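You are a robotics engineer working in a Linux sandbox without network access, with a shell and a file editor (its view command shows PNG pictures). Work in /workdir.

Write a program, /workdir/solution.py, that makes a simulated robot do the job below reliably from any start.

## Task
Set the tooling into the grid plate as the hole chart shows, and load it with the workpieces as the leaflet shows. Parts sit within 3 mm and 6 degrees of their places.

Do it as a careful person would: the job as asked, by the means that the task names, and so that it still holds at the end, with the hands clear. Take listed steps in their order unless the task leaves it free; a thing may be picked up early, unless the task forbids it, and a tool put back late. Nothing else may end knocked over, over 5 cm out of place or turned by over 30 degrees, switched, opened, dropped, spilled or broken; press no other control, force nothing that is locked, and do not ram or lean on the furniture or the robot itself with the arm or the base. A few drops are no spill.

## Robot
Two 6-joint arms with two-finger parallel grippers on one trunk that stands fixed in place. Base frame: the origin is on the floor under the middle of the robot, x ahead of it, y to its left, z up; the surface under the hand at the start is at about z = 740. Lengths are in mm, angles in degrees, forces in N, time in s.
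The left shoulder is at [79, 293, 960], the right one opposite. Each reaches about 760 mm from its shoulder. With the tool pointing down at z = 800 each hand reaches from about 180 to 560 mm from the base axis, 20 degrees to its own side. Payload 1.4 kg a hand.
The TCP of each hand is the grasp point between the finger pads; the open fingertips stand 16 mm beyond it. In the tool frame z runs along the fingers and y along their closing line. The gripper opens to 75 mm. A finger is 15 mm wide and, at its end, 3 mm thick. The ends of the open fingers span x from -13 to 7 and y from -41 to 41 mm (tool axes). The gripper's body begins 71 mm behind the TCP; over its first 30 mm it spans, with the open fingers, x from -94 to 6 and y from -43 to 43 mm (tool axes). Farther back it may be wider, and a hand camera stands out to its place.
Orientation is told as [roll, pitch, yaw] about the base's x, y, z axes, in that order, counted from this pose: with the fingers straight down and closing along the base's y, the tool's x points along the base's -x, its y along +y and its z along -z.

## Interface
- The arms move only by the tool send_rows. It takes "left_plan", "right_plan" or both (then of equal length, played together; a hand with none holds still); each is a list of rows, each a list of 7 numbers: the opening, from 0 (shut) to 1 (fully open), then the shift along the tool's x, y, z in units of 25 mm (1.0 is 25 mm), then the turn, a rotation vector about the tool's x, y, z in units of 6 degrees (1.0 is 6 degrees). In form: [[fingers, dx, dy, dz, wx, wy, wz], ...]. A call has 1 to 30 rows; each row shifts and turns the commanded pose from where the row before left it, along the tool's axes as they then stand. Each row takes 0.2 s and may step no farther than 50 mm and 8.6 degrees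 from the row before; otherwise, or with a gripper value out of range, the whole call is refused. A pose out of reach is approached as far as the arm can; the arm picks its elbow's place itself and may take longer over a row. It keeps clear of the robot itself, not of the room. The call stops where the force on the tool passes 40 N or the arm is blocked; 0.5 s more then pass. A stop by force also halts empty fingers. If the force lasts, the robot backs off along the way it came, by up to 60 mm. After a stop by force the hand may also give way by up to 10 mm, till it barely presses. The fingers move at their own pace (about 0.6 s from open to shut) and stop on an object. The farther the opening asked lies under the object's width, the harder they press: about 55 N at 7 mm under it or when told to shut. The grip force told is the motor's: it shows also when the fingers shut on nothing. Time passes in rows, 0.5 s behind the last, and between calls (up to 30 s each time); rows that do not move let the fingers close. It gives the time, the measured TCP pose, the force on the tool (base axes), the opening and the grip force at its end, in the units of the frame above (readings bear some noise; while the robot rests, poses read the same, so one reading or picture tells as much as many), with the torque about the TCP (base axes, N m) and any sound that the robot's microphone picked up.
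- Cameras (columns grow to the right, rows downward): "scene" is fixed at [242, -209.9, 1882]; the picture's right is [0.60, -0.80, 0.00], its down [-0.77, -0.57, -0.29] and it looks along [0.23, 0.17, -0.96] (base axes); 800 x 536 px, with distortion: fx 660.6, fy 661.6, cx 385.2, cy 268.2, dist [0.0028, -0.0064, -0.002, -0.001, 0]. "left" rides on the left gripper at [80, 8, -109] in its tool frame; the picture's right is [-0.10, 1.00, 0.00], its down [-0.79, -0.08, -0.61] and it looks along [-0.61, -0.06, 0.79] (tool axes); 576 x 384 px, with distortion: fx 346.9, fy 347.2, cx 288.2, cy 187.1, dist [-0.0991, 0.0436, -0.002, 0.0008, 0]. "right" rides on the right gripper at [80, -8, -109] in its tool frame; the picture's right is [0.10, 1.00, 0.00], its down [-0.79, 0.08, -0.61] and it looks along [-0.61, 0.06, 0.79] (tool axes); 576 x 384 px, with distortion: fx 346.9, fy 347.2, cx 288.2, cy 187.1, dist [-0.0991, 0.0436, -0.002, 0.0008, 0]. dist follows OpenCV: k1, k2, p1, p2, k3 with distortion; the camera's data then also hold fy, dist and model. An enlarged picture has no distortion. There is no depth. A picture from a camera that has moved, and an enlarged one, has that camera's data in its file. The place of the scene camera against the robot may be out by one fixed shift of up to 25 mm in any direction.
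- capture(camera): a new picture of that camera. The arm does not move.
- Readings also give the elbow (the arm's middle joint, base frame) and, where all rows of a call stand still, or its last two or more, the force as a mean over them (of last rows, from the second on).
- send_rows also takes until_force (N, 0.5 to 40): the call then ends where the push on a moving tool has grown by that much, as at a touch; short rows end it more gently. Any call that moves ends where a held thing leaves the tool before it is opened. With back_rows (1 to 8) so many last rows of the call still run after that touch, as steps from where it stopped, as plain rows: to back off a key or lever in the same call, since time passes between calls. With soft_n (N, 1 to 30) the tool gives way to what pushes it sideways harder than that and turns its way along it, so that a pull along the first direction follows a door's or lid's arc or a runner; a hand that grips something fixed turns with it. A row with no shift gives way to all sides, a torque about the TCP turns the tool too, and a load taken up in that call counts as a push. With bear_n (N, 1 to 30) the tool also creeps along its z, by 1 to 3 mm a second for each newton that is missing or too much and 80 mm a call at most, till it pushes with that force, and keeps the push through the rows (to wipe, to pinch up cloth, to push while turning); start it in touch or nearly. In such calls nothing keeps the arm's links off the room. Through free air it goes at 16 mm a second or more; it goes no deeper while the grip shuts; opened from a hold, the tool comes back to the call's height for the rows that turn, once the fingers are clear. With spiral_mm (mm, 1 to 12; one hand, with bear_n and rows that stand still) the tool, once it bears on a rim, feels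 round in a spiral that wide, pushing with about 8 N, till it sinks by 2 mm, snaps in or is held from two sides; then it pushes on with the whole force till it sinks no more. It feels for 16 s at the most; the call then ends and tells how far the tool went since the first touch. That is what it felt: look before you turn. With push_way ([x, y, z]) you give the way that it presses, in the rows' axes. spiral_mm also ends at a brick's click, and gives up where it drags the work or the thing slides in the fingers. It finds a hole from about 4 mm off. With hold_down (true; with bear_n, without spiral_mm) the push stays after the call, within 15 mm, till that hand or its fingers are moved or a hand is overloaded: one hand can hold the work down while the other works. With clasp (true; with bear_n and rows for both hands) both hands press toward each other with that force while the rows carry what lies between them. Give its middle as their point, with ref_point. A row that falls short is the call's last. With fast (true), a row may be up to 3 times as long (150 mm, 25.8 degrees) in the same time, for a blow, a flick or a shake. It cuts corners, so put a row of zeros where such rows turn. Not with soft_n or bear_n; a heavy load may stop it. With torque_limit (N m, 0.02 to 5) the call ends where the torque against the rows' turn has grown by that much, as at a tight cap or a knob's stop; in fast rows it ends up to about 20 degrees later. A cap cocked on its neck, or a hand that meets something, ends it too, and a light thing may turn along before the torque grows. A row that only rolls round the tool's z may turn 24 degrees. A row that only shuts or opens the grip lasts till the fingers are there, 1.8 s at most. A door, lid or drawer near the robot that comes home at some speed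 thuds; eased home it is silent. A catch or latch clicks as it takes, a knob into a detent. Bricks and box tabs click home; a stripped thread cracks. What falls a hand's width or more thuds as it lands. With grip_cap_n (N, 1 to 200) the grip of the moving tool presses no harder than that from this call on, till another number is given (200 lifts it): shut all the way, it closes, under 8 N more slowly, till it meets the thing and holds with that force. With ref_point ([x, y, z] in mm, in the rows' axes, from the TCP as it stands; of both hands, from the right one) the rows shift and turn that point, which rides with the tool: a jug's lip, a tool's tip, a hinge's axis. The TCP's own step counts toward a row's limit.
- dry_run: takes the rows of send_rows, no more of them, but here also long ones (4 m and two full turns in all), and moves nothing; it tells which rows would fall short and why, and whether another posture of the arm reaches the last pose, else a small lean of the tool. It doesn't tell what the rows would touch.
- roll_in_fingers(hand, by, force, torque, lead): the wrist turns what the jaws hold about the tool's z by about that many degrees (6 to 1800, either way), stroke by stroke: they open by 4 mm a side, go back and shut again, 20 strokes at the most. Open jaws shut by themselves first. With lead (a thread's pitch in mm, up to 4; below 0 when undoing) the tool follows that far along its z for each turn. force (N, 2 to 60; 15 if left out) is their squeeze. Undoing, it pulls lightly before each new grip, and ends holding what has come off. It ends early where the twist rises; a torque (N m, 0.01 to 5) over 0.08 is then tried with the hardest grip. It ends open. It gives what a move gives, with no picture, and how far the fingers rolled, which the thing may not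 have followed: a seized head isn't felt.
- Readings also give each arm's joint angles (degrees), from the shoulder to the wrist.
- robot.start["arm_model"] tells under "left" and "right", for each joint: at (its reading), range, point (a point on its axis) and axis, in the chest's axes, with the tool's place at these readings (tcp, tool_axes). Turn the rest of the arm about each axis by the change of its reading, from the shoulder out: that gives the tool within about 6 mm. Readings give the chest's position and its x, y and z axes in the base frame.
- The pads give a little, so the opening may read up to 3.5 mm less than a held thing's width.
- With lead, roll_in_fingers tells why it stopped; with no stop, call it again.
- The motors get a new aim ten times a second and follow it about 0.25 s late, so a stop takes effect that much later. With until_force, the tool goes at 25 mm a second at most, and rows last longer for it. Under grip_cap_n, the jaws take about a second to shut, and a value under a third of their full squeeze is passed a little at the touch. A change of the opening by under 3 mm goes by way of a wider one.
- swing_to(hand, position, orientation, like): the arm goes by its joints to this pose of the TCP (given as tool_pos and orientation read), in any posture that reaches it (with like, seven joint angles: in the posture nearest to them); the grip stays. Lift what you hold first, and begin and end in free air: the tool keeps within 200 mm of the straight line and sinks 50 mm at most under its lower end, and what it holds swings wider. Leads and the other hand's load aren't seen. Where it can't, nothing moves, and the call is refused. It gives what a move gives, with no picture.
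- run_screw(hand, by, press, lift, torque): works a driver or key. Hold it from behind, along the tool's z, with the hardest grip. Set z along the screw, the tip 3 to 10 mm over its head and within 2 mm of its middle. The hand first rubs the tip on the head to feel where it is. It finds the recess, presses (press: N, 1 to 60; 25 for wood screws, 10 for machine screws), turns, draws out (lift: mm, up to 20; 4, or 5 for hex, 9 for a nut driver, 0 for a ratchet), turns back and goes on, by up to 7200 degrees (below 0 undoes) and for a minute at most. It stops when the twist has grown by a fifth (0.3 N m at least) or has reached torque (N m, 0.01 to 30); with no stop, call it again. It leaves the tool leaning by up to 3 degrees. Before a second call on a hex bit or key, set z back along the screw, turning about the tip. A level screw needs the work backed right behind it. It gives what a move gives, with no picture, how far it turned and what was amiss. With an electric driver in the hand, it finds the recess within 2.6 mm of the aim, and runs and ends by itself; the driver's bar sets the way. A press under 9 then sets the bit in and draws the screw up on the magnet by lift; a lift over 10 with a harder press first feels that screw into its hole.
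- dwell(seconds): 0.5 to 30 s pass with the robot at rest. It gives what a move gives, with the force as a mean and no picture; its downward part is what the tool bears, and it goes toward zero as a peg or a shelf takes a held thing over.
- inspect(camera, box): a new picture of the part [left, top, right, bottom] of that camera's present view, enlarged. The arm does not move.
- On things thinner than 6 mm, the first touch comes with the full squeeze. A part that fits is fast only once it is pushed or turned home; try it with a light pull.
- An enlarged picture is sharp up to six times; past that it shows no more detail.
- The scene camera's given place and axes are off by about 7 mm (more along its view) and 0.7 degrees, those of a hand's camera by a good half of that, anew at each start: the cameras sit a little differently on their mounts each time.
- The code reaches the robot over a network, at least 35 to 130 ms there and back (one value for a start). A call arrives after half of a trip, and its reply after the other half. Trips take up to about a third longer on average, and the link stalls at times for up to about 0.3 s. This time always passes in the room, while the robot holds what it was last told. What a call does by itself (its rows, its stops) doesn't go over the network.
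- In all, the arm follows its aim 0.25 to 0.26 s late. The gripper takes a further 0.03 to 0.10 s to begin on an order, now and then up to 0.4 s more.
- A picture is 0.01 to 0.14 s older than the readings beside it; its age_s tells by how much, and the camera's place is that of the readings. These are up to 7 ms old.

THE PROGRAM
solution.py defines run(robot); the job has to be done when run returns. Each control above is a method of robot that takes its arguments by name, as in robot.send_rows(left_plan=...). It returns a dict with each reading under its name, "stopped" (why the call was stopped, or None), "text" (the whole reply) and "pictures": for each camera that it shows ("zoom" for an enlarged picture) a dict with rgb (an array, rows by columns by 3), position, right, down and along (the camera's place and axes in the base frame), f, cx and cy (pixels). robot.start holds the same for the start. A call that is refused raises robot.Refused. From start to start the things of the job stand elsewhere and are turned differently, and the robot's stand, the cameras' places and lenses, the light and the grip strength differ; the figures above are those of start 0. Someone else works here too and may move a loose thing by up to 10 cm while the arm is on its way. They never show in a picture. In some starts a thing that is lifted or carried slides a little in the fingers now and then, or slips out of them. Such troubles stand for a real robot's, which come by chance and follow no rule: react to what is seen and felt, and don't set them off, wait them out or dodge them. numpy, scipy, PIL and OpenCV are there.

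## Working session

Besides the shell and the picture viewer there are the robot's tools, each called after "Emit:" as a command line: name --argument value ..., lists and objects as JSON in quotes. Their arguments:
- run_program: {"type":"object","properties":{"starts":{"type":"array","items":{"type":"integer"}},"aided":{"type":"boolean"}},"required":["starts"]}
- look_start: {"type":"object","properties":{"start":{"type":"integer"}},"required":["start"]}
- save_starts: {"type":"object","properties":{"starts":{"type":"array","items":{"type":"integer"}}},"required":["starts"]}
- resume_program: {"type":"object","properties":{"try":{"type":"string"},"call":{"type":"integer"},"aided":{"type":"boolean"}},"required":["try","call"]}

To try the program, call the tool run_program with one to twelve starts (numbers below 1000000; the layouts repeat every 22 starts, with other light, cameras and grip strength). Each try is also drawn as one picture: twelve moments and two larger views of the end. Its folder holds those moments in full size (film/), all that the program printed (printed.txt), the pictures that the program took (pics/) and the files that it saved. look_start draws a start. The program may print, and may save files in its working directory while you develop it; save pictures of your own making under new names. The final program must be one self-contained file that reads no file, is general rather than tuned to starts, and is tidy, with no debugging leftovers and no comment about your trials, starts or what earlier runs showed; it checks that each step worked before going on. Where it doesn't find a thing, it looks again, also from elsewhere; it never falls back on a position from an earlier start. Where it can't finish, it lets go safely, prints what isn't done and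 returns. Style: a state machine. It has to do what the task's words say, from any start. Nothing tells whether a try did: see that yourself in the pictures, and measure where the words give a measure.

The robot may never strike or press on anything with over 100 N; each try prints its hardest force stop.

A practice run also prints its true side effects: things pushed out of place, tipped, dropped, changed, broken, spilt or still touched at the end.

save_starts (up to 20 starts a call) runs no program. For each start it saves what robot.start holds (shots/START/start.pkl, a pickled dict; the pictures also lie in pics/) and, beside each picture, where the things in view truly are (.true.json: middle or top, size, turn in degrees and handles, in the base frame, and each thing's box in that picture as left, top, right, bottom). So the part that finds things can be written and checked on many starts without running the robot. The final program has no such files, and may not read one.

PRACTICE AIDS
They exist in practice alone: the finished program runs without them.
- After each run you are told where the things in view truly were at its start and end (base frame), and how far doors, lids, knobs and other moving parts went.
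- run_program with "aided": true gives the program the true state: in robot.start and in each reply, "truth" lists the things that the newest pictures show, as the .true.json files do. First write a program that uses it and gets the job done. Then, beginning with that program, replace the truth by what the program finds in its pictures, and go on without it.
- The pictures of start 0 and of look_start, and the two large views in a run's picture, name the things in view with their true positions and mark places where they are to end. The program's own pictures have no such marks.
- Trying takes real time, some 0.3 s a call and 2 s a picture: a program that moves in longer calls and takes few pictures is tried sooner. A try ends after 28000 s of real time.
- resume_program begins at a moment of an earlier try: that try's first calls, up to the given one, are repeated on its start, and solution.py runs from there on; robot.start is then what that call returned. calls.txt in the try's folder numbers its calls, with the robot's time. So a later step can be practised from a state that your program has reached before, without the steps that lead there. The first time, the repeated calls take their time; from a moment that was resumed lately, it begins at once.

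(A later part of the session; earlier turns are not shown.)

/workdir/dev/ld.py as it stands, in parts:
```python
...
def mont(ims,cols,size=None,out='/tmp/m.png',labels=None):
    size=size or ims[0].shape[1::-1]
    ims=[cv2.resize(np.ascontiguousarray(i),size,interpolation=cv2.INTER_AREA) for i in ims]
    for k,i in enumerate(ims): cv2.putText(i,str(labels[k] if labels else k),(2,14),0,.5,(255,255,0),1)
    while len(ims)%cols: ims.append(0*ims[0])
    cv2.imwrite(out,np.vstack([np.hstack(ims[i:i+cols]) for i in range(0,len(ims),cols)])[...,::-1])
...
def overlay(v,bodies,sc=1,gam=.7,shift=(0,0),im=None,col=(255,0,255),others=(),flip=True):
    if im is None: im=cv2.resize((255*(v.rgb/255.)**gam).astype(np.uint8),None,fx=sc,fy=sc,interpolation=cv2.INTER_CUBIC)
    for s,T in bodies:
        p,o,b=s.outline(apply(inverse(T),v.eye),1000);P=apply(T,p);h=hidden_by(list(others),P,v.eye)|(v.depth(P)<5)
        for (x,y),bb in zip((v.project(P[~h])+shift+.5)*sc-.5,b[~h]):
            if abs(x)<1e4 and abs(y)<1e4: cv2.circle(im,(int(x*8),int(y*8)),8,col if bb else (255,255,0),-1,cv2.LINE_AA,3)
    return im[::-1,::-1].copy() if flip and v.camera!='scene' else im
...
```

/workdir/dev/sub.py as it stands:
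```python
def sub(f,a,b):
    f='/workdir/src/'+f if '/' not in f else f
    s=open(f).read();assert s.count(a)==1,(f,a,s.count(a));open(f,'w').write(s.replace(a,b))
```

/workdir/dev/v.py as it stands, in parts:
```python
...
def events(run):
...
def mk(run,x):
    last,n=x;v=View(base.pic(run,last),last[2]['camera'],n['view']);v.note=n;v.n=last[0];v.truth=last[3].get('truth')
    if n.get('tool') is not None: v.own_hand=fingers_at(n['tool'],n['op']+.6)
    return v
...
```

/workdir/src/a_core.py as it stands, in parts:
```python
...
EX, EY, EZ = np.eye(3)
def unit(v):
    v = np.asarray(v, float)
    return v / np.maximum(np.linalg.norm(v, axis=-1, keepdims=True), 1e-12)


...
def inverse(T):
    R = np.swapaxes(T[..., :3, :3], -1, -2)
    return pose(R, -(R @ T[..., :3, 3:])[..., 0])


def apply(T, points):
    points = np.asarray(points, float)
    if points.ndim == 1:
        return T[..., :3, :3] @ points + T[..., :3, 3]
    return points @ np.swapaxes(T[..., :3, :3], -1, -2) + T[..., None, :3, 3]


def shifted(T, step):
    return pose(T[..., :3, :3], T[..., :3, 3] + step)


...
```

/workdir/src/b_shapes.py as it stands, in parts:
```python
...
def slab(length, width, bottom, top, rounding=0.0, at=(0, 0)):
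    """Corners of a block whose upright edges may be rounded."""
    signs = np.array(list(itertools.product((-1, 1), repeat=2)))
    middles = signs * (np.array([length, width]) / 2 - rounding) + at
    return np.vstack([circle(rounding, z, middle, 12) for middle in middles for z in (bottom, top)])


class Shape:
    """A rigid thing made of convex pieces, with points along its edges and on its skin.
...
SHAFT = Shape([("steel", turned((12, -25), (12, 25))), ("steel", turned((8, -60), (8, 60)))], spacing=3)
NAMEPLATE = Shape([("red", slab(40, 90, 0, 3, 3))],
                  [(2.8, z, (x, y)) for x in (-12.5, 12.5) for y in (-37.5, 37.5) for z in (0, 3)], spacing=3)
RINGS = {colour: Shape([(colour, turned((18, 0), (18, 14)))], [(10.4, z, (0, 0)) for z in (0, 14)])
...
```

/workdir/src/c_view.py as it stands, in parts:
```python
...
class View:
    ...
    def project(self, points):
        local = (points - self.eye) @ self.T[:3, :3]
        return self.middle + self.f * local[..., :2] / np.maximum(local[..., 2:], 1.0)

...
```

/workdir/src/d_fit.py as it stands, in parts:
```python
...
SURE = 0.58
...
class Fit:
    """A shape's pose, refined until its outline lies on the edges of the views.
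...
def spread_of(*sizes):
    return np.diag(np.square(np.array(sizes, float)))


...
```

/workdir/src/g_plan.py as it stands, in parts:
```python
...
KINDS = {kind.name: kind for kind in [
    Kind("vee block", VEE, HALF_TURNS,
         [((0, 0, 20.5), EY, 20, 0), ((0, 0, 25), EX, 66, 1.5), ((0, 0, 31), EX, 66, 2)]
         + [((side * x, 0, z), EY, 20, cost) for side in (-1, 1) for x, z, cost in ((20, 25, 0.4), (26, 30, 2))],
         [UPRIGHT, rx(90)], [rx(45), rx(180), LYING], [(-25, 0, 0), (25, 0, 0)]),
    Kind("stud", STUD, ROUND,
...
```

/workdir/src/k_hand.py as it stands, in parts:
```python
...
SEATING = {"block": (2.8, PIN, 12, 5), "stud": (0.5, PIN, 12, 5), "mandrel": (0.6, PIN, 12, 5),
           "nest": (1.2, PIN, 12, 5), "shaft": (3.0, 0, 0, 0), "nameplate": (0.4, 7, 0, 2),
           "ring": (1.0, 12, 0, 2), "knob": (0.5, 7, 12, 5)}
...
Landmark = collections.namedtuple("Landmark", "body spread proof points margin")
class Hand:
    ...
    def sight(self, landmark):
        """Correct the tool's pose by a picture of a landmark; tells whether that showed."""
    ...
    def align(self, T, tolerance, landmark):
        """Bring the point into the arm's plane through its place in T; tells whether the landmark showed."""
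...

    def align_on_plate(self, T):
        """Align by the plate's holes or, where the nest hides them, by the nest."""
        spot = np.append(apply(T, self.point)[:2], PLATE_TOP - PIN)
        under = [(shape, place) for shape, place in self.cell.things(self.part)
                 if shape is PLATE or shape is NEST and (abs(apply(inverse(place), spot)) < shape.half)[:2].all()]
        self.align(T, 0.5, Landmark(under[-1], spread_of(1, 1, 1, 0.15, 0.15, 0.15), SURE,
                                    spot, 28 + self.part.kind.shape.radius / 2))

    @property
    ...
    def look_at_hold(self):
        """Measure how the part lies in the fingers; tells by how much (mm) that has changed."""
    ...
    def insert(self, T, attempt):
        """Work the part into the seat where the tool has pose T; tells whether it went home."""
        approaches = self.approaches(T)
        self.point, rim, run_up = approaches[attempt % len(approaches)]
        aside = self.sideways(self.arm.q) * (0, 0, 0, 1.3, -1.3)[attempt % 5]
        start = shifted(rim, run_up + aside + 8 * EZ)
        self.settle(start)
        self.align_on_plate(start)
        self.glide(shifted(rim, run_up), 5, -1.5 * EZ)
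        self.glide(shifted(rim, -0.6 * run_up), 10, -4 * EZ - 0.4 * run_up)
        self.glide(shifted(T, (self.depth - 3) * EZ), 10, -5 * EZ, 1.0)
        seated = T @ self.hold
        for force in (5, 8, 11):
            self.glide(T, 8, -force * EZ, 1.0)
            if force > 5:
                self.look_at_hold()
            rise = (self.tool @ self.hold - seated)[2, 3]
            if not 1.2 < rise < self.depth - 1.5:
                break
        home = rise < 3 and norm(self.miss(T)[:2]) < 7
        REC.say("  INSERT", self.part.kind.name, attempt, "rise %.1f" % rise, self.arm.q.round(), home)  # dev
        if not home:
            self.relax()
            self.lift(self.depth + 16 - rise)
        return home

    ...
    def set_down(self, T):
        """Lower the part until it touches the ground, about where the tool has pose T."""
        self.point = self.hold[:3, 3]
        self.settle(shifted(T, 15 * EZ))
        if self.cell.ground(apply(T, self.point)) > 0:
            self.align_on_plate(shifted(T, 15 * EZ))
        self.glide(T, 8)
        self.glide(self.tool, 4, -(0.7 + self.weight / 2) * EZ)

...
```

View /tmp/m.png

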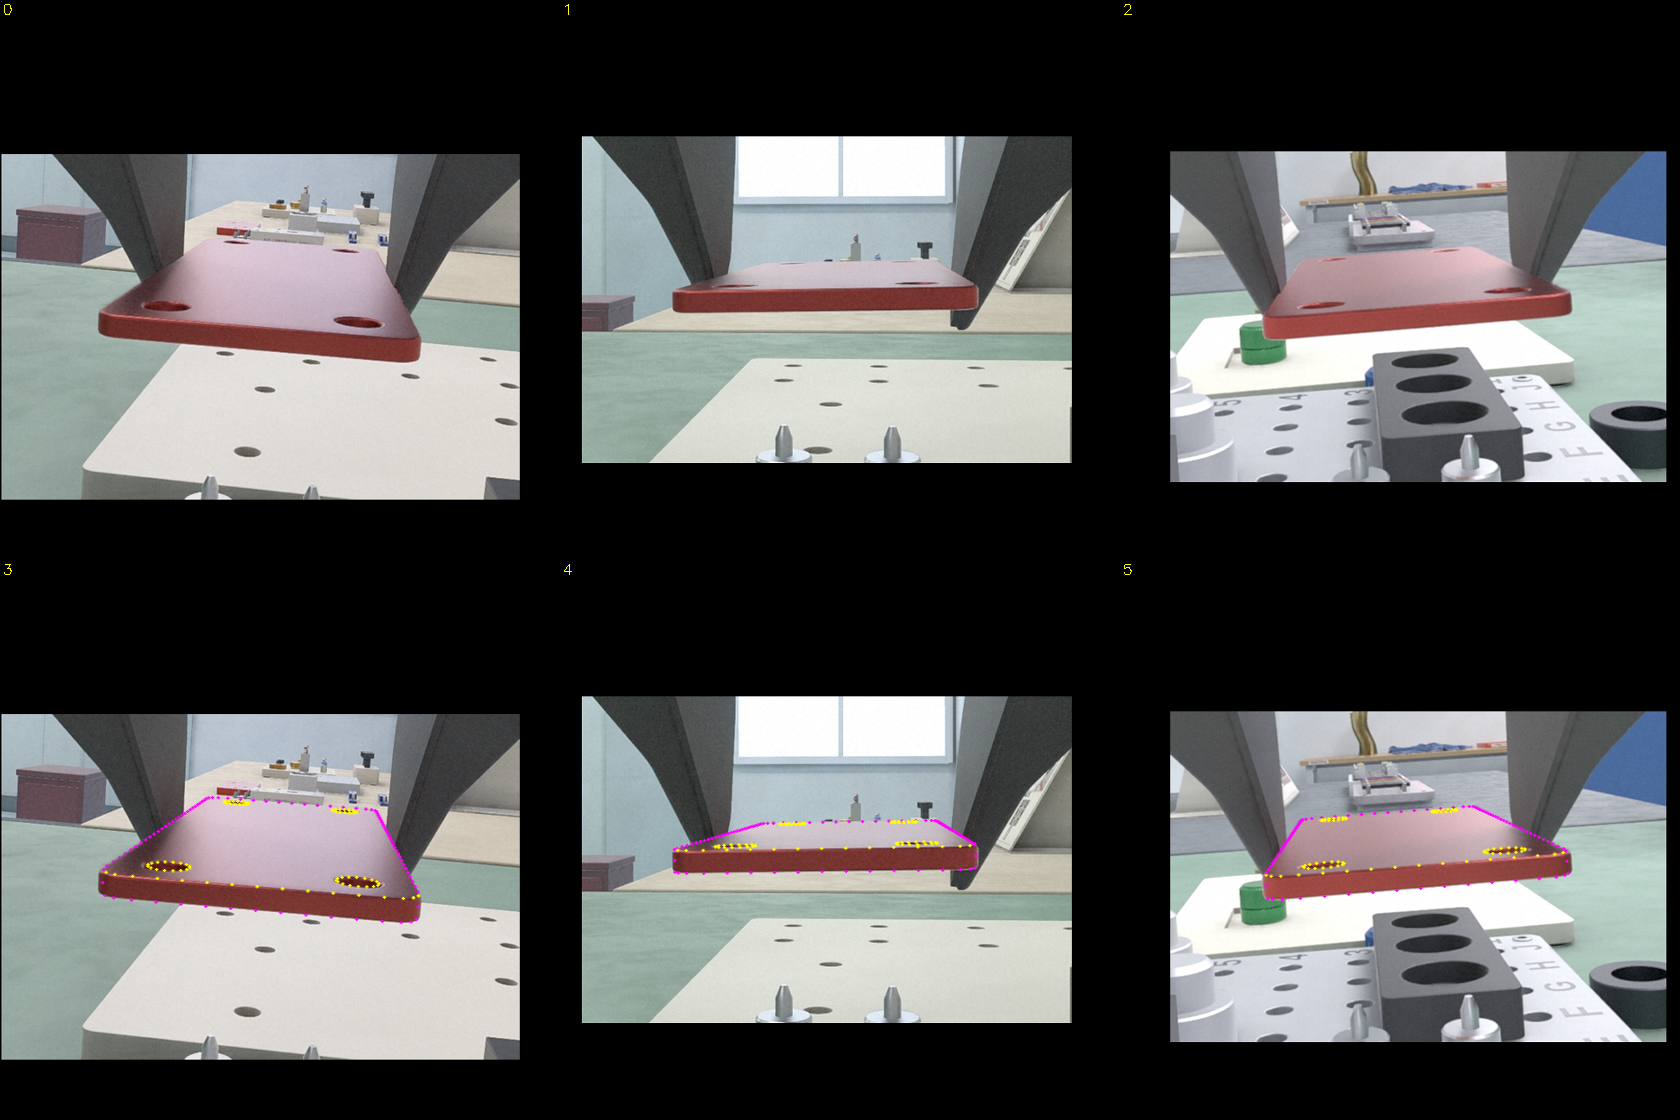

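```bash
cd /workdir && sed -n 1,99p src/b_shapes.py
```

```text
from a_core import *  # dev
# ----------------------------------------------------------------------- shapes


def circle(radius, z, at=(0, 0), count=24):
    return rz(np.arange(count) * 360 / count) @ [radius, 0, z] + [*at, 0]


def turned(*profile, at=(0, 0)):
    """Corners of a round piece whose profile is given as (radius, z) pairs."""
    count = 28 if max(radius for radius, _ in profile) > 5 else 16
    return np.vstack([circle(radius / np.cos(np.pi / count), z, at, count) for radius, z in profile])


def slab(length, width, bottom, top, rounding=0.0, at=(0, 0)):
    """Corners of a block whose upright edges may be rounded."""
    signs = np.array(list(itertools.product((-1, 1), repeat=2)))
    middles = signs * (np.array([length, width]) / 2 - rounding) + at
    return np.vstack([circle(rounding, z, middle, 12) for middle in middles for z in (bottom, top)])


class Shape:
    """A rigid thing made of convex pieces, with points along its edges and on its skin.

    Pieces are (colour, corners) pairs; rims are the (radius, z, place) of holes.  The
    origin moves to the middle of the bounding box.
    """

    def __init__(self, pieces, rims=(), spacing=2.0):
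        corners = np.vstack([points for _, points in pieces])
        self.half = np.ptp(corners, axis=0) / 2
        self.middle = corners.min(0) + self.half
        self.corners, self.radius = corners - self.middle, norm(corners - self.middle).max()
        self.colour = pieces[0][0]
        self.pieces = [np.unique((points - self.middle).round(9), axis=0) for _, points in pieces]
        hulls = [ConvexHull(points) for points in self.pieces]
        solids = [hull.equations[np.unique(hull.equations.round(3), axis=0, return_index=True)[1]]
                  for hull in hulls]
        self.planes = np.vstack(solids).astype(np.float32)
        self.firsts = np.cumsum([0] + [len(solid) for solid in solids[:-1]])
        edges, skin = [], []
        for index, hull in enumerate(hulls):
            coloured = pieces[index][0] == self.colour
            for rows, kept in ((self.edges_of(hull, spacing), edges), (self.skin_of(hull, spacing), skin)):
                outside = (np.delete(self.distances(rows[:, :3]), index, 1) > 0.01).all(1)
                kept.append(np.column_stack([rows[outside], np.full(outside.sum(), coloured)]))
        for radius, z, at in rims:
            spokes = circle(1, 0, count=max(16, int(6 * radius / spacing)))
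            face = np.sign(z - self.middle[2]) * EZ + 0 * spokes
            edges.append(np.column_stack([spokes * radius + [*at, z] - self.middle, np.cross(face, spokes),
                                          face, face, np.zeros(len(spokes))]))
        self.edges, self.skin = np.vstack(edges), np.vstack(skin)
        bend = angle_between(self.edges[:, 6:9], self.edges[:, 9:12])
        self.sharp = (bend > 35) | (bend < 0.1)

    @staticmethod
    def edges_of(hull, spacing):
        """Rows of point, direction and the normals of the two faces that meet there."""
        rows = []
        for face, neighbours in enumerate(hull.neighbors):
            for corner, other in enumerate(neighbours):
                normals = hull.equations[[face, other], :3]
                if other > face and normals[0] @ normals[1] < 0.9999:
                    a, b = hull.points[np.delete(hull.simplices[face], corner)]
                    count = max(1, round(norm(b - a) / spacing))
                    rows += [[*a + (b - a) * (k + 0.5) / count, *unit(b - a), *normals.ravel()]
                             for k in range(count)]
        return np.array(rows)

    @staticmethod
    def skin_of(hull, spacing):
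        """Rows of point and normal, strewn evenly over the faces."""
        triangles = hull.points[hull.simplices]
        area = np.cumsum(norm(np.cross(triangles[:, 1] - triangles[:, 0], triangles[:, 2] - triangles[:, 0])))
        faces = np.searchsorted(area, np.arange(0.1, area[-1], 6 * spacing ** 2))
        shares = np.random.default_rng(0).dirichlet(np.ones(3), len(faces))
        return np.column_stack([(shares[:, None] @ triangles[faces])[:, 0], hull.equations[faces, :3]])

    def heights(self, points):
        return points.astype(np.float32) @ self.planes[:, :3].T + self.planes[:, 3]

    def distances(self, points):
        """Distance of each point from each piece; negative inside."""
        return np.maximum.reduceat(self.heights(points), self.firsts, -1)

    def crossings(self, points, eye):
        """For rays from the eye through points: whether the shape is before, and whether behind, them."""
        at_point = self.heights(points) + 0.08
        slope = self.heights(eye) + 0.08 - at_point
        share = -at_point / np.where(abs(slope) < 1e-6, 1e-6, slope)
        enter = np.maximum.reduceat(np.where(slope < 0, share, -9), self.firsts, -1)
        leave = np.minimum.reduceat(np.where(slope < 0, 1, share), self.firsts, -1)
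        return ((enter < leave) & (leave > 0)).any(-1), (enter < leave).any(-1)

    def outline(self, eye, most=150, wanted=True):
        """Edge points seen from eye, their outward directions across the line of sight,
        and which of them part the shape's own colour from the background."""
        sight = eye - self.edges[:, :3]
        first, second = (np.einsum("ij,ij->i", self.edges[:, k:k + 3], sight) > 0 for k in (6, 9))
```

```bash
cd /workdir && cat > /tmp/a.py <<'E'
import sys;sys.path.insert(0,'/workdir/dev')
from v import *
np.set_printoptions(precision=2,suppress=True,linewidth=200)
D=[]
for run in sorted(glob.glob('runs/033*')):
    ev=[(n,note,V) for n,note,V,_ in events(run) if note['tag']=='held' and 'namepl' in note['k']]
    n,note,V=ev[1];v=mk(run,V[0]);v.doubt=.05;D.append((v,note['T']))
ims=[]
for v,T in D[:4]:
    e=apply(inverse(T),v.eye)
    for sx in (-1,1):
        c=v.project(apply(T,np.array([sx*17,np.sign(e[1])*43,0])));r=36;s=400/2/r
        w=copy.copy(v);w.rgb=cv2.warpAffine(v.rgb,np.array([[s,0,200-s*c[0]],[0,s,200-s*c[1]]]),(400,400),flags=cv2.INTER_CUBIC);w.f=v.f*s;w.middle=(v.middle-c)*s+200
        ims.append(overlay(w,[(NAMEPLATE,T)]))
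mont(ims,4)
for b,rr,h in itertools.product((0,.3,.5),(2,3,4),(2.75,)):
    S=Shape([("red", np.vstack([slab(40, 90, b, 3-b, rr),slab(40-2*b,90-2*b,0,3,rr-b)]))],[(h, z, (x, y)) for x in (-12.5, 12.5) for y in (-37.5, 37.5) for z in (0, 3)], spacing=3)
    R=[]
    for v,T in D:
        f=Fit(S,T,spread_of(5,5,5,4,4,4),[v],reaches=(2,1.5,1,1,1))
        R.append((f.support,(f.T-T)[:3,3]@unit(T[:3,3]-v.eye)))
    R=np.array(R);print(b,rr,h,R.mean(0),R[:,1])
E
python /tmp/a.py
```

```text
0 2 2.75 [0.77 0.14] [ 0.32  0.49  0.16  0.23 -0.03  0.29 -0.17  0.24 -0.29]
0 3 2.75 [0.77 0.02] [-0.04 -0.01  0.06 -0.12  0.04  0.26 -0.11  0.01  0.08]
0 4 2.75 [0.75 0.05] [ 0.01  0.14 -0.11 -0.18  0.02  0.39  0.04  0.23 -0.1 ]
0.3 2 2.75 [ 0.75 -1.13] [-0.87 -1.19 -0.76 -1.43 -1.25 -0.69 -1.37 -0.92 -1.71]
0.3 3 2.75 [ 0.76 -1.65] [-1.38 -1.98 -1.26 -1.82 -1.67 -1.31 -1.94 -1.27 -2.2 ]
0.3 4 2.75 [ 0.74 -2.06] [-1.96 -2.47 -1.44 -1.9  -2.41 -2.35 -1.85 -1.48 -2.7 ]
0.5 2 2.75 [ 0.7  -1.99] [-1.69 -1.88 -1.65 -2.49 -1.81 -1.4  -2.29 -2.22 -2.45]
0.5 3 2.75 [ 0.71 -2.41] [-1.99 -2.58 -2.   -2.64 -2.58 -2.1  -2.65 -2.31 -2.85]
0.5 4 2.75 [ 0.7  -2.86] [-2.16 -3.28 -2.28 -2.98 -3.14 -2.75 -2.96 -2.66 -3.54]
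```

View /tmp/m.png

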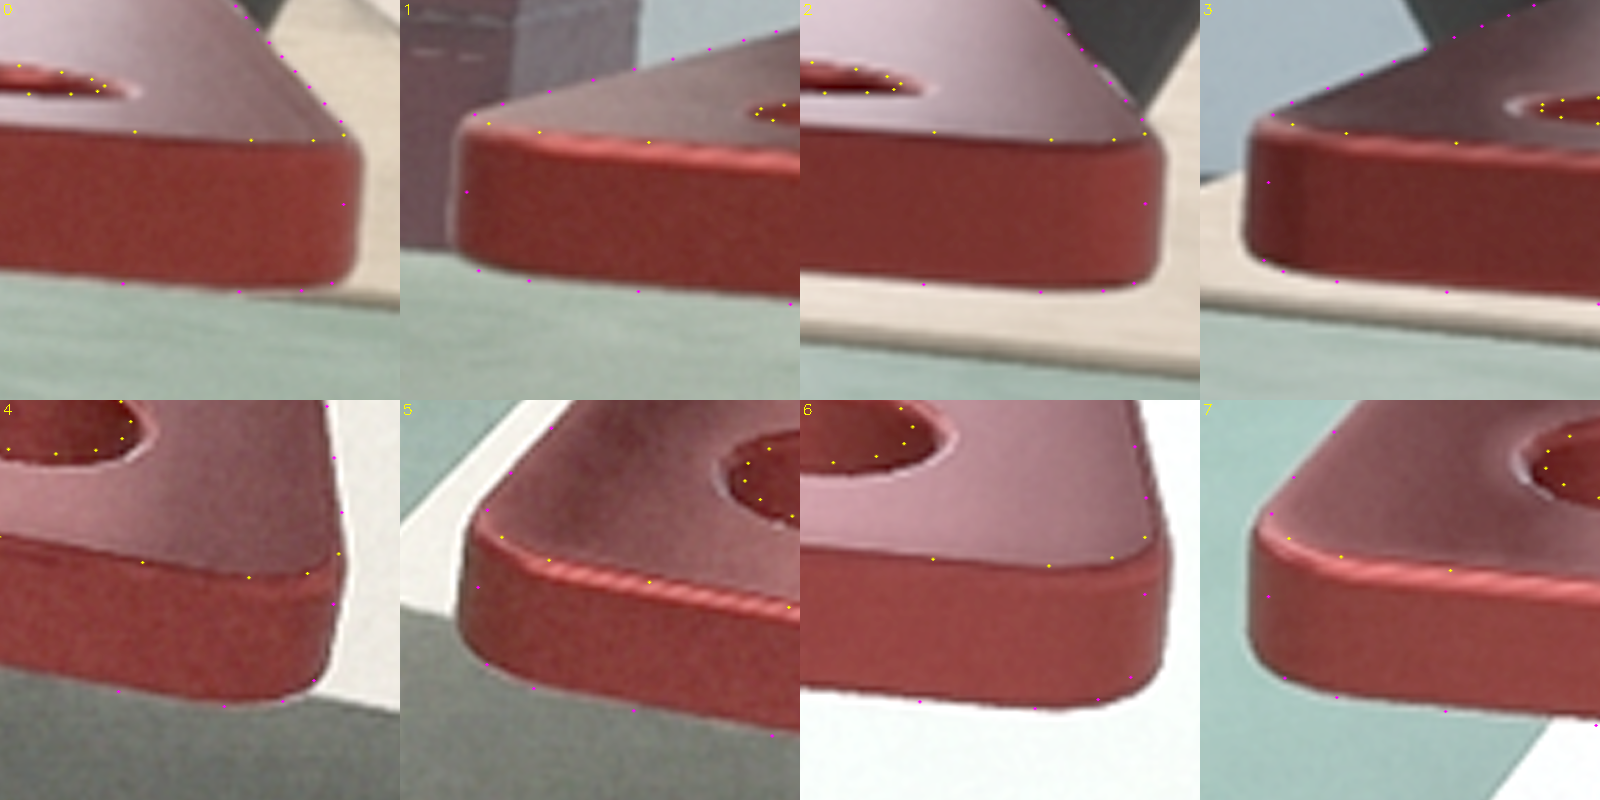

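```bash
cd /workdir && cat > /tmp/e.py <<'E'
import sys;sys.path.insert(0,'/workdir/dev')
from sub import sub
sub('src/b_shapes.py','''NAMEPLATE = Shape([("red", slab(40, 90, 0, 3, 3))],
                  [(2.8, z,''','''NAMEPLATE = Shape([("red", np.vstack([slab(40, 90, 0.28, 2.72, 3), slab(39.5, 89.5, 0, 3, 2.75)]))],
                  [(2.85, z,''')
sub('src/k_hand.py','"nameplate": (0.4, 7, 0, 2)','"nameplate": (0.4, 7, 0, 3)')
sub('src/k_hand.py','''    def align_on_plate(self, T):
        """Align by the plate's holes or, where the nest hides them, by the nest."""
''','''    def landmark_under(self, T):
        """The plate's holes under a tool pose or, where the nest hides them, the nest."""
''')
sub('src/k_hand.py','''        self.align(T, 0.5, Landmark(under[-1], spread_of(1, 1, 1, 0.15, 0.15, 0.15), SURE,
                                    spot, 28 + self.part.kind.shape.radius / 2))
''','''        margin = 28 + self.part.kind.shape.radius / 2
        return Landmark(under[-1], spread_of(1, 1, 1, 0.15, 0.15, 0.15), SURE, spot, margin)
''')
sub('src/k_hand.py','self.align_on_plate(start)','self.align(start, 0.5, self.landmark_under(start))')
sub('src/k_hand.py','self.align_on_plate(shifted(T, 15 * EZ))','self.align(shifted(T, 15 * EZ), 0.5, self.landmark_under(T))')
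sub('src/k_hand.py','''                self.look_at_hold()
            rise''','''                self.look_at_hold()
                self.sight(self.landmark_under(T))
            rise''')
E
python /tmp/e.py && dev/build.sh src/*.py dev/rec.py && python - <<'E'
import sys;sys.path.insert(0,'/workdir/dev')
from v import *
print(len(NAMEPLATE.edges),len(NAMEPLATE.planes),len(NAMEPLATE.corners),len(KINDS['nameplate'].grasps),NAMEPLATE.half)
E
grep -n "\.edges\b\|\.corners\b" src/[e-l]*.py | cut -c1-170; cat dev/sub.py; cat dev/ld.py | head -20
```

```text
536 50 192 4814 [20.  45.   1.5]
src/f_space.py:50:        corners = apply(T, shape.corners)
src/f_space.py:73:        points = load[0].edges[::len(load[0].edges) // 60, :3]
src/g_plan.py:54:        self.surface = np.random.default_rng(0).permutation(np.vstack([shape.edges[:, :3], shape.skin[:, :3]]))[:900]
src/h_cell.py:14:    return pose(R, point - (shape.corners @ R[2]).min() * EZ)
src/i_find.py:79:            foot = shape.edges[shape.edges[:, 2] + shape.middle[2] < 0.5, :3] + shape.middle
src/i_find.py:116:        foreign |= shows([apply(T, shape.edges[:, :3]) for shape, T in cell.robot_bodies()], 4)
src/i_find.py:152:            bottom = places[:, 2] + (kind.shape.corners @ lean[2]).min()
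src/j_job.py:46:    edges = np.vstack([apply(T, shape.edges[:, :3]) for shape, T in cell.things(part)])
src/k_hand.py:140:                        apply(self.part.T, self.part.kind.shape.corners), 14)
src/k_hand.py:186:        view = self.cell.rig.look(arm.side, apply(arm.tool @ before, shape.corners), 12)
src/k_hand.py:195:                change = norm(apply(hold, shape.corners) - apply(before, shape.corners)).max()
src/k_hand.py:210:        bottom = apply(seated, kind.shape.corners)[:, 2].min()
src/l_run.py:79:            bottom = apply(fit.T, shape.corners)[:, 2].min()
src/l_run.py:229:        view = self.cell.rig.look(self.arm.side, apply(self.part.T, self.part.kind.shape.corners), 20)
def sub(f,a,b):
    f='/workdir/src/'+f if '/' not in f else f
    s=open(f).read();assert s.count(a)==1,(f,a,s.count(a));open(f,'w').write(s.replace(a,b))
import sys;sys.path.insert(0,'/workdir/dev');sys.path.insert(0,'/workdir/src')
import base,pickle
from c_view import *
def views(run,tags=None):
    L=base.load(run);out=[];last=None
    for e in L:
        if e[1]=='inspect': last=e
        if e[1]=='note' and 'view' in e[2] and (tags is None or e[2].get('tag') in tags):
            v=View(base.pic(run,last),last[2]['camera'],shifted(e[2]['view'],(PLATE_TOP-15)*EZ*('009_' in run)));v.note=e[2];v.n=last[0];out.append(v)
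    return out
def mont(ims,cols,size=None,out='/tmp/m.png',labels=None):
    size=size or ims[0].shape[1::-1]
    ims=[cv2.resize(np.ascontiguousarray(i),size,interpolation=cv2.INTER_AREA) for i in ims]
    for k,i in enumerate(ims): cv2.putText(i,str(labels[k] if labels else k),(2,14),0,.5,(255,255,0),1)
    while len(ims)%cols: ims.append(0*ims[0])
    cv2.imwrite(out,np.vstack([np.hstack(ims[i:i+cols]) for i in range(0,len(ims),cols)])[...,::-1])
def rect(v,o,u,w,ur,wr,sc,tick=5,gam=.7):
    a=np.arange(ur[0],ur[1],1/sc);z=np.arange(wr[1],wr[0],-1/sc)
    P=np.array(o,float)+a[None,:,None]*u+z[:,None,None]*w
    px=v.project(P).astype(np.float32)
```

```bash
cd /workdir && cp -r src bak/src034; df -h /workdir | tail -1; du -sh runs
```

```text
/dev/vda        252G   14G   68G  17% /
13G	runs
```

Emit:
run_program --starts '[285,286,287,288,289,290,291,293,294]' --aided true

```text
start 285: the program ran to its end; ended at 1130 s after 707 calls; force stops 0; side effects: none; picture: runs/034_start285/film.png
truly, at the start (base frame, mm): vee block middle [360.0, 268.0, 758.0], turned -52.0 degrees; vee block middle [286.0, 530.0, 758.0], turned -8.0 degrees; stepped shaft middle [353.0, 122.0, 752.0], turned 75.0 degrees; support stud middle [573.0, 624.0, 756.0], turned -77.0 degrees; support stud middle [412.0, 377.0, 746.0], turned 100.0 degrees; support stud middle [482.0, 609.0, 756.0], turned -27.0 degrees; support stud middle [667.0, 229.0, 756.0], turned 86.0 degrees; blank nameplate middle [504.0, -139.0, 761.0], turned -90.0 degrees; ring mandrel middle [615.0, 601.0, 757.0], turned 92.0 degrees; brass bearing ring middle [435.0, 22.0, 756.0], turned -11.0 degrees; ring mandrel middle [261.0, 296.0, 757.0], turned 88.0 degrees; black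 bearing ring middle [620.0, -159.0, 753.0], turned -65.0 degrees; knob nest middle [361.0, 513.0, 752.0], turned 101.0 degrees; green knob middle [498.0, -257.0, 750.0], turned -169.0 degrees; blue knob middle [653.0, 124.0, 750.0], turned -75.0 degrees; orange knob middle [494.0, 32.0, 750.0], turned 12.0 degrees
truly, at the end (base frame, mm): vee block middle [580.0, 195.0, 770.0], turned -90.0 degrees; vee block middle [580.0, 270.0, 770.0], turned -90.0 degrees; stepped shaft middle [580.0, 232.0, 785.0], turned -90.0 degrees; support stud middle [505.0, 195.0, 768.0], turned -119.0 degrees; support stud middle [480.0, 195.0, 768.0], turned -30.0 degrees; support stud middle [505.0, 270.0, 768.0], turned -79.0 degrees; support stud middle [480.0, 270.0, 768.0], turned 71.0 degrees; blank nameplate middle [492.0, 233.0, 779.0], turned -90.0 degrees; ring mandrel middle [555.0, 145.0, 769.0], turned 45.0 degrees; brass bearing ring middle [555.0, 145.0, 781.0], turned -43.0 degrees; ring mandrel middle [580.0, 70.0, 769.0], turned 133.0 degrees; black bearing ring middle [581.0, 70.0, 781.0], turned -21.0 degrees; knob nest middle [480.0, 108.0, 764.0], turned -90.0 degrees; green knob middle [481.0, 142.0, 779.0], turned -125.0 degrees; blue knob middle [480.0, 107.0, 779.0], turned -108.0 degrees; orange knob middle [481.0, 73.0, 779.0], turned -22.0 degrees
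All parts are in place.

start 286: the program ran to its end; ended at 1194 s after 753 calls; force stops 0; side effects: none; picture: runs/034_start286/film.png
truly, at the start (base frame, mm): vee block middle [453.0, 326.0, 758.0], turned 84.0 degrees; vee block middle [660.0, 42.0, 758.0], turned 180.0 degrees; stepped shaft middle [639.0, -526.0, 752.0], turned -106.0 degrees; support stud middle [246.0, 147.0, 756.0], turned 112.0 degrees; support stud middle [307.0, 80.0, 756.0], turned 170.0 degrees; support stud middle [518.0, 286.0, 746.0], turned 179.0 degrees; support stud middle [293.0, 210.0, 756.0], turned 112.0 degrees; blank nameplate middle [522.0, -437.0, 761.0], turned -90.0 degrees; ring mandrel middle [550.0, 10.0, 757.0], turned -127.0 degrees; brass bearing ring middle [378.0, -422.0, 747.0], turned 98.0 degrees; ring mandrel middle [645.0, -51.0, 757.0], turned 75.0 degrees; black bearing ring middle [551.0, -545.0, 747.0], turned 180.0 degrees; knob nest middle [395.0, 11.0, 752.0], turned 6.0 degrees; green knob middle [469.0, -429.0, 762.0], turned -118.0 degrees; blue knob middle [392.0, -291.0, 752.0], turned -87.0 degrees; orange knob middle [399.0, -65.0, 750.0], turned -79.0 degrees
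truly, at the end (base frame, mm): vee block middle [580.0, -30.0, 770.0], turned 89.0 degrees; vee block middle [580.0, -105.0, 770.0], turned 90.0 degrees; stepped shaft middle [580.0, -69.0, 785.0], turned 90.0 degrees; support stud middle [505.0, -105.0, 768.0], turned 51.0 degrees; support stud middle [505.0, -30.0, 768.0], turned 145.0 degrees; support stud middle [480.0, -105.0, 768.0], turned 79.0 degrees; blank nameplate middle [491.0, -69.0, 779.0], turned 90.0 degrees; ring mandrel middle [580.0, -230.0, 769.0], turned -143.0 degrees; brass bearing ring middle [554.0, -156.0, 781.0], turned 110.0 degrees; ring mandrel middle [555.0, -155.0, 769.0], turned 92.0 degrees; black bearing ring middle [579.0, -230.0, 781.0], turned -152.0 degrees; knob nest middle [480.0, -193.0, 764.0], turned 90.0 degrees; green knob middle [479.0, -158.0, 779.0], turned -48.0 degrees; blue knob middle [480.0, -193.0, 779.0], turned -155.0 degrees; orange knob middle [479.0, -228.0, 779.0], turned -49.0 degrees
All parts are in place.

start 287: the program ran to its end; ended at 1152 s after 753 calls; force stops 0; side effects: none; picture: runs/034_start287/film.png
truly, at the start (base frame, mm): vee block middle [649.0, 290.0, 758.0], turned 29.0 degrees; vee block middle [339.0, 238.0, 758.0], turned 58.0 degrees; stepped shaft middle [319.0, -324.0, 752.0], turned 124.0 degrees; support stud middle [359.0, -50.0, 756.0], turned 11.0 degrees; support stud middle [668.0, 149.0, 746.0], turned 89.0 degrees; support stud middle [494.0, 306.0, 756.0], turned 60.0 degrees; support stud middle [654.0, 6.0, 756.0], turned 157.0 degrees; blank nameplate middle [530.0, -442.0, 761.0], turned -90.0 degrees; ring mandrel middle [650.0, -40.0, 757.0], turned -29.0 degrees;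 brass bearing ring middle [412.0, -539.0, 747.0], turned 175.0 degrees; ring mandrel middle [351.0, -208.0, 757.0], turned -102.0 degrees; black bearing ring middle [636.0, -536.0, 747.0], turned -35.0 degrees; knob nest middle [391.0, 140.0, 755.0], turned 28.0 degrees; green knob middle [606.0, -330.0, 762.0], turned 114.0 degrees; blue knob middle [481.0, -267.0, 750.0], turned 29.0 degrees; orange knob middle [357.0, -124.0, 750.0], turned -59.0 degrees
truly, at the end (base frame, mm): vee block middle [580.0, -105.0, 770.0], turned 90.0 degrees; vee block middle [580.0, -30.0, 770.0], turned 90.0 degrees; stepped shaft middle [580.0, -68.0, 785.0], turned -90.0 degrees; support stud middle [505.0, -30.0, 768.0], turned 8.0 degrees; support stud middle [480.0, -105.0, 768.0], turned 55.0 degrees; support stud middle [505.0, -105.0, 768.0], turned 11.0 degrees; support stud middle [480.0, -30.0, 768.0], turned 147.0 degrees; blank nameplate middle [491.0, -69.0, 779.0], turned 90.0 degrees; ring mandrel middle [555.0, -155.0, 769.0], turned -32.0 degrees; brass bearing ring middle [554.0, -156.0, 781.0], turned -135.0 degrees; ring mandrel middle [580.0, -230.0, 769.0], turned 1.0 degrees; black bearing ring middle [579.0, -230.0, 781.0], turned -11.0 degrees; knob nest middle [480.0, -193.0, 764.0], turned 90.0 degrees; green knob middle [479.0, -157.0, 779.0], turned 140.0 degrees; blue knob middle [479.0, -193.0, 779.0], turned 176.0 degrees; orange knob middle [479.0, -228.0, 779.0], turned -102.0 degrees
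All parts are in place.

start 288: the program ran to its end; ended at 1679 s after 1044 calls; force stops 0; side effects: none; picture: runs/034_start288/film.png
truly, at the start (base frame, mm): vee block middle [474.0, 247.0, 758.0], turned 171.0 degrees; vee block middle [590.0, 241.0, 758.0], turned -124.0 degrees; stepped shaft middle [615.0, -439.0, 764.0], turned -83.0 degrees; support stud middle [372.0, -268.0, 756.0], turned -135.0 degrees; support stud middle [320.0, 0.0, 756.0], turned 173.0 degrees; support stud middle [527.0, 245.0, 756.0], turned 164.0 degrees; support stud middle [379.0, 105.0, 756.0], turned 56.0 degrees; blank nameplate middle [555.0, -541.0, 761.0], turned -83.0 degrees; ring mandrel middle [317.0, -137.0, 757.0], turned -71.0 degrees; brass bearing ring middle [449.0, -589.0, 754.0], turned -81.0 degrees; ring mandrel middle [643.0, -190.0, 757.0], turned -168.0 degrees; black bearing ring middle [387.0, -186.0, 747.0], turned -14.0 degrees; knob nest middle [487.0, -19.0, 759.0], turned -92.0 degrees; green knob middle [389.0, -465.0, 750.0], turned -113.0 degrees; blue knob middle [387.0, -525.0, 750.0], turned -47.0 degrees; orange knob middle [642.0, -308.0, 750.0], turned -78.0 degrees
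truly, at the end (base frame, mm): vee block middle [580.0, -205.0, 770.0], turned -90.0 degrees; vee block middle [580.0, -130.0, 770.0], turned -90.0 degrees; stepped shaft middle [580.0, -169.0, 785.0], turned 90.0 degrees; support stud middle [505.0, -130.0, 768.0], turned 145.0 degrees; support stud middle [505.0, -205.0, 768.0], turned -120.0 degrees; support stud middle [480.0, -130.0, 768.0], turned 12.0 degrees; blank nameplate middle [492.0, -168.0, 779.0], turned 90.0 degrees; ring mandrel middle [555.0, -255.0, 769.0], turned 86.0 degrees; brass bearing ring middle [554.0, -255.0, 781.0], turned -67.0 degrees; ring mandrel middle [580.0, -330.0, 769.0], turned 179.0 degrees; black bearing ring middle [579.0, -330.0, 781.0], turned -60.0 degrees; knob nest middle [480.0, -293.0, 764.0], turned 90.0 degrees; green knob middle [479.0, -258.0, 779.0], turned -37.0 degrees; blue knob middle [479.0, -293.0, 779.0], turned -58.0 degrees; orange knob middle [480.0, -328.0, 779.0], turned -102.0 degrees
All parts are in place.

start 289: the program ran to its end; ended at 1166 s after 719 calls; force stops 0; side effects: none; picture: runs/034_start289/film.png
truly, at the start (base frame, mm): vee block middle [522.0, 237.0, 750.0], turned -97.0 degrees; vee block middle [396.0, 225.0, 758.0], turned 21.0 degrees; stepped shaft middle [606.0, -346.0, 764.0], turned 150.0 degrees; support stud middle [581.0, 299.0, 756.0], turned 49.0 degrees; support stud middle [358.0, 99.0, 756.0], turned -95.0 degrees; support stud middle [451.0, 61.0, 756.0], turned -159.0 degrees; support stud middle [428.0, 128.0, 756.0], turned -57.0 degrees; blank nameplate middle [580.0, -492.0, 761.0], turned -90.0 degrees; ring mandrel middle [414.0, -108.0, 757.0], turned -81.0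 degrees; brass bearing ring middle [642.0, -435.0, 759.0], turned 115.0 degrees; ring mandrel middle [637.0, 281.0, 757.0], turned 67.0 degrees; black bearing ring middle [653.0, -605.0, 747.0], turned 25.0 degrees; knob nest middle [453.0, -41.0, 753.0], turned -168.0 degrees; green knob middle [422.0, -385.0, 750.0], turned -3.0 degrees; blue knob middle [462.0, -542.0, 750.0], turned -128.0 degrees; orange knob middle [443.0, -201.0, 750.0], turned 158.0 degrees
truly, at the end (base frame, mm): vee block middle [630.0, -155.0, 770.0], turned -90.0 degrees; vee block middle [630.0, -80.0, 770.0], turned 90.0 degrees; stepped shaft middle [630.0, -118.0, 785.0], turned -90.0 degrees; support stud middle [530.0, -155.0, 768.0], turned 13.0 degrees; support stud middle [555.0, -155.0, 768.0], turned -119.0 degrees; support stud middle [555.0, -80.0, 768.0], turned 168.0 degrees; support stud middle [530.0, -80.0, 768.0], turned -75.0 degrees; blank nameplate middle [542.0, -118.0, 779.0], turned 90.0 degrees; ring mandrel middle [630.0, -280.0, 769.0], turned -118.0 degrees; brass bearing ring middle [604.0, -206.0, 781.0], turned 138.0 degrees; ring mandrel middle [605.0, -205.0, 769.0], turned 20.0 degrees; black bearing ring middle [631.0, -280.0, 781.0], turned 58.0 degrees; knob nest middle [530.0, -243.0, 764.0], turned -90.0 degrees; green knob middle [530.0, -208.0, 779.0], turned -65.0 degrees; blue knob middle [529.0, -243.0, 779.0], turned -115.0 degrees; orange knob middle [529.0, -279.0, 779.0], turned 56.0 degrees
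All parts are in place.

start 290: the program ran to its end; ended at 1815 s after 1125 calls; force stops 0; side effects: none; picture: runs/034_start290/film.png
truly, at the start (base frame, mm): vee block middle [596.0, 310.0, 758.0], turned -22.0 degrees; vee block middle [318.0, -115.0, 758.0], turned -66.0 degrees; stepped shaft middle [652.0, -322.0, 752.0], turned 88.0 degrees; support stud middle [664.0, 201.0, 756.0], turned -47.0 degrees; support stud middle [541.0, 358.0, 756.0], turned -76.0 degrees; support stud middle [542.0, 298.0, 756.0], turned -34.0 degrees; support stud middle [526.0, 0.0, 756.0], turned -172.0 degrees; blank nameplate middle [530.0, -442.0, 761.0], turned -90.0 degrees; ring mandrel middle [639.0, 1.0, 757.0], turned 3.0 degrees; brass bearing ring middle [423.0, -472.0, 756.0], turned -48.0 degrees; ring mandrel middle [365.0, 284.0, 757.0], turned 61.0 degrees; black bearing ring middle [443.0, -547.0, 747.0], turned 150.0 degrees; knob nest middle [305.0, 31.0, 752.0], turned -135.0 degrees; green knob middle [376.0, -342.0, 750.0], turned 128.0 degrees; blue knob middle [457.0, -290.0, 762.0], turned 36.0 degrees; orange knob middle [384.0, -96.0, 750.0], turned -67.0 degrees
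truly, at the end (base frame, mm): vee block middle [580.0, -30.0, 770.0], turned -90.0 degrees; vee block middle [580.0, -105.0, 770.0], turned 90.0 degrees; stepped shaft middle [580.0, -68.0, 785.0], turned -90.0 degrees; support stud middle [480.0, -30.0, 768.0], turned -65.0 degrees; support stud middle [505.0, -105.0, 768.0], turned -130.0 degrees; support stud middle [505.0, -30.0, 768.0], turned -69.0 degrees; support stud middle [480.0, -105.0, 768.0], turned -125.0 degrees; blank nameplate middle [492.0, -68.0, 779.0], turned 89.0 degrees; ring mandrel middle [555.0, -155.0, 769.0], turned -23.0 degrees; brass bearing ring middle [555.0, -156.0, 781.0], turned -151.0 degrees; ring mandrel middle [580.0, -230.0, 769.0], turned 44.0 degrees; black bearing ring middle [579.0, -230.0, 781.0], turned -150.0 degrees; knob nest middle [273.0, -604.0, 752.0], turned 126.0 degrees; green knob middle [376.0, -342.0, 750.0], turned 128.0 degrees; blue knob middle [457.0, -290.0, 762.0], turned 36.0 degrees; orange knob middle [351.0, -74.0, 750.0], turned -49.0 degrees
Not done: knob nest at F2-J2, green knob at F2-J2, blue knob at F2-J2, orange knob at F2-J2

start 291: the program ran to its end; ended at 1060 s after 686 calls; force stops 0; side effects: none; picture: runs/034_start291/film.png
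truly, at the start (base frame, mm): vee block middle [331.0, 230.0, 758.0], turned 70.0 degrees; vee block middle [345.0, 467.0, 758.0], turned 95.0 degrees; stepped shaft middle [546.0, -406.0, 752.0], turned 161.0 degrees; support stud middle [680.0, 251.0, 756.0], turned 58.0 degrees; support stud middle [646.0, 506.0, 756.0], turned 42.0 degrees; support stud middle [667.0, 375.0, 756.0], turned 72.0 degrees; support stud middle [364.0, 378.0, 756.0], turned 74.0 degrees; blank nameplate middle [530.0, -242.0, 761.0], turned -90.0 degrees; ring mandrel middle [628.0, 212.0, 757.0], turned -62.0 degrees; brass bearing ring middle [654.0, -208.0, 747.0], turned -176.0 degrees; ring mandrel middle [318.0, 283.0, 757.0], turned -85.0 degrees; black bearing ring middle [379.0, -63.0, 747.0], turned -86.0 degrees; knob nest middle [482.0, 294.0, 759.0], turned -90.0 degrees; green knob middle [376.0, 11.0, 750.0], turned -76.0 degrees; blue knob middle [432.0, -114.0, 762.0], turned 53.0 degrees; orange knob middle [382.0, -297.0, 750.0], turned 52.0 degrees
truly, at the end (base frame, mm): vee block middle [580.0, 95.0, 770.0], turned 90.0 degrees; vee block middle [580.0, 170.0, 770.0], turned 90.0 degrees; stepped shaft middle [580.0, 131.0, 785.0], turned -90.0 degrees; support stud middle [480.0, 95.0, 768.0], turned 34.0 degrees; support stud middle [480.0, 170.0, 768.0], turned -12.0 degrees; support stud middle [505.0, 95.0, 768.0], turned 55.0 degrees; support stud middle [505.0, 170.0, 768.0], turned -58.0 degrees; blank nameplate middle [493.0, 132.0, 779.0], turned -91.0 degrees; ring mandrel middle [555.0, 45.0, 769.0], turned -84.0 degrees; brass bearing ring middle [555.0, 45.0, 781.0], turned -146.0 degrees; ring mandrel middle [580.0, -30.0, 769.0], turned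 -145.0 degrees; black bearing ring middle [580.0, -31.0, 781.0], turned -87.0 degrees; knob nest middle [480.0, 7.0, 764.0], turned -90.0 degrees; green knob middle [480.0, 42.0, 779.0], turned -67.0 degrees; blue knob middle [480.0, 7.0, 779.0], turned 75.0 degrees; orange knob middle [480.0, -29.0, 779.0], turned -34.0 degrees
All parts are in place.

start 293: the program ran to its end; ended at 1369 s after 835 calls; force stops 0; side effects: none; picture: runs/034_start293/film.png
truly, at the start (base frame, mm): vee block middle [303.0, 213.0, 758.0], turned 145.0 degrees; vee block middle [655.0, 127.0, 750.0], turned 144.0 degrees; stepped shaft middle [630.0, -595.0, 752.0], turned 64.0 degrees; support stud middle [658.0, 247.0, 756.0], turned 65.0 degrees; support stud middle [393.0, 270.0, 756.0], turned 178.0 degrees; support stud middle [457.0, 301.0, 756.0], turned -167.0 degrees; support stud middle [397.0, 142.0, 756.0], turned -144.0 degrees; blank nameplate middle [530.0, -442.0, 761.0], turned -90.0 degrees; ring mandrel middle [389.0, -139.0, 757.0], turned -23.0 degrees; brass bearing ring middle [661.0, -387.0, 747.0], turned 3.0 degrees; ring mandrel middle [647.0, -101.0, 757.0], turned 115.0 degrees; black bearing ring middle [453.0, -443.0, 759.0], turned -173.0 degrees; knob nest middle [317.0, -66.0, 752.0], turned -93.0 degrees; green knob middle [397.0, -521.0, 750.0], turned -176.0 degrees; blue knob middle [516.0, -537.0, 750.0], turned -55.0 degrees; orange knob middle [371.0, -351.0, 750.0], turned 104.0 degrees
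truly, at the end (base frame, mm): vee block middle [580.0, -30.0, 770.0], turned 90.0 degrees; vee block middle [580.0, -105.0, 770.0], turned 90.0 degrees; stepped shaft middle [580.0, -69.0, 785.0], turned 90.0 degrees; support stud middle [505.0, -30.0, 768.0], turned 153.0 degrees; support stud middle [480.0, -30.0, 768.0], turned 147.0 degrees; support stud middle [505.0, -105.0, 768.0], turned -175.0 degrees; blank nameplate middle [492.0, -69.0, 779.0], turned 90.0 degrees; ring mandrel middle [580.0, -230.0, 769.0], turned 64.0 degrees; brass bearing ring middle [554.0, -155.0, 781.0], turned 35.0 degrees; ring mandrel middle [555.0, -155.0, 769.0], turned 71.0 degrees; black bearing ring middle [579.0, -230.0, 781.0], turned 28.0 degrees; knob nest middle [480.0, -193.0, 764.0], turned -90.0 degrees; green knob middle [479.0, -158.0, 779.0], turned -73.0 degrees; blue knob middle [479.0, -193.0, 779.0], turned -58.0 degrees; orange knob middle [479.0, -228.0, 779.0], turned 147.0 degrees
All parts are in place.

start 294: the program ran to its end; ended at 1323 s after 797 calls; force stops 0; side effects: none; picture: runs/034_start294/film.png
truly, at the start (base frame, mm): vee block middle [578.0, 358.0, 758.0], turned 141.0 degrees; vee block middle [456.0, 145.0, 750.0], turned -53.0 degrees; stepped shaft middle [706.0, -190.0, 752.0], turned -85.0 degrees; support stud middle [721.0, 321.0, 756.0], turned -120.0 degrees; support stud middle [704.0, 1.0, 756.0], turned 107.0 degrees; support stud middle [715.0, -81.0, 756.0], turned 153.0 degrees; support stud middle [320.0, 147.0, 756.0], turned 145.0 degrees; blank nameplate middle [586.0, -434.0, 761.0], turned -89.0 degrees; ring mandrel middle [563.0, 272.0, 755.0], turned 132.0 degrees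; brass bearing ring middle [425.0, -309.0, 747.0], turned 91.0 degrees; ring mandrel middle [407.0, -182.0, 757.0], turned 160.0 degrees; black bearing ring middle [508.0, -358.0, 759.0], turned -34.0 degrees; knob nest middle [555.0, 96.0, 759.0], turned -90.0 degrees; green knob middle [454.0, -241.0, 750.0], turned -106.0 degrees; blue knob middle [520.0, -555.0, 750.0], turned -96.0 degrees; orange knob middle [499.0, -439.0, 762.0], turned -75.0 degrees
truly, at the end (base frame, mm): vee block middle [630.0, -30.0, 770.0], turned 90.0 degrees; vee block middle [630.0, -105.0, 770.0], turned -90.0 degrees; stepped shaft middle [630.0, -69.0, 785.0], turned 90.0 degrees; support stud middle [555.0, -105.0, 768.0], turned -171.0 degrees; support stud middle [530.0, -105.0, 768.0], turned 146.0 degrees; support stud middle [530.0, -30.0, 768.0], turned 149.0 degrees; support stud middle [555.0, -30.0, 768.0], turned 121.0 degrees; blank nameplate middle [543.0, -67.0, 779.0], turned 89.0 degrees; ring mandrel middle [605.0, -155.0, 769.0], turned 35.0 degrees; brass bearing ring middle [604.0, -155.0, 781.0], turned 107.0 degrees; ring mandrel middle [630.0, -230.0, 769.0], turned 149.0 degrees; black bearing ring middle [629.0, -230.0, 781.0], turned -3.0 degrees; knob nest middle [530.0, -193.0, 764.0], turned -90.0 degrees; green knob middle [529.0, -157.0, 779.0], turned 164.0 degrees; blue knob middle [530.0, -192.0, 779.0], turned -51.0 degrees; orange knob middle [529.0, -228.0, 779.0], turned -43.0 degrees
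All parts are in place.
```

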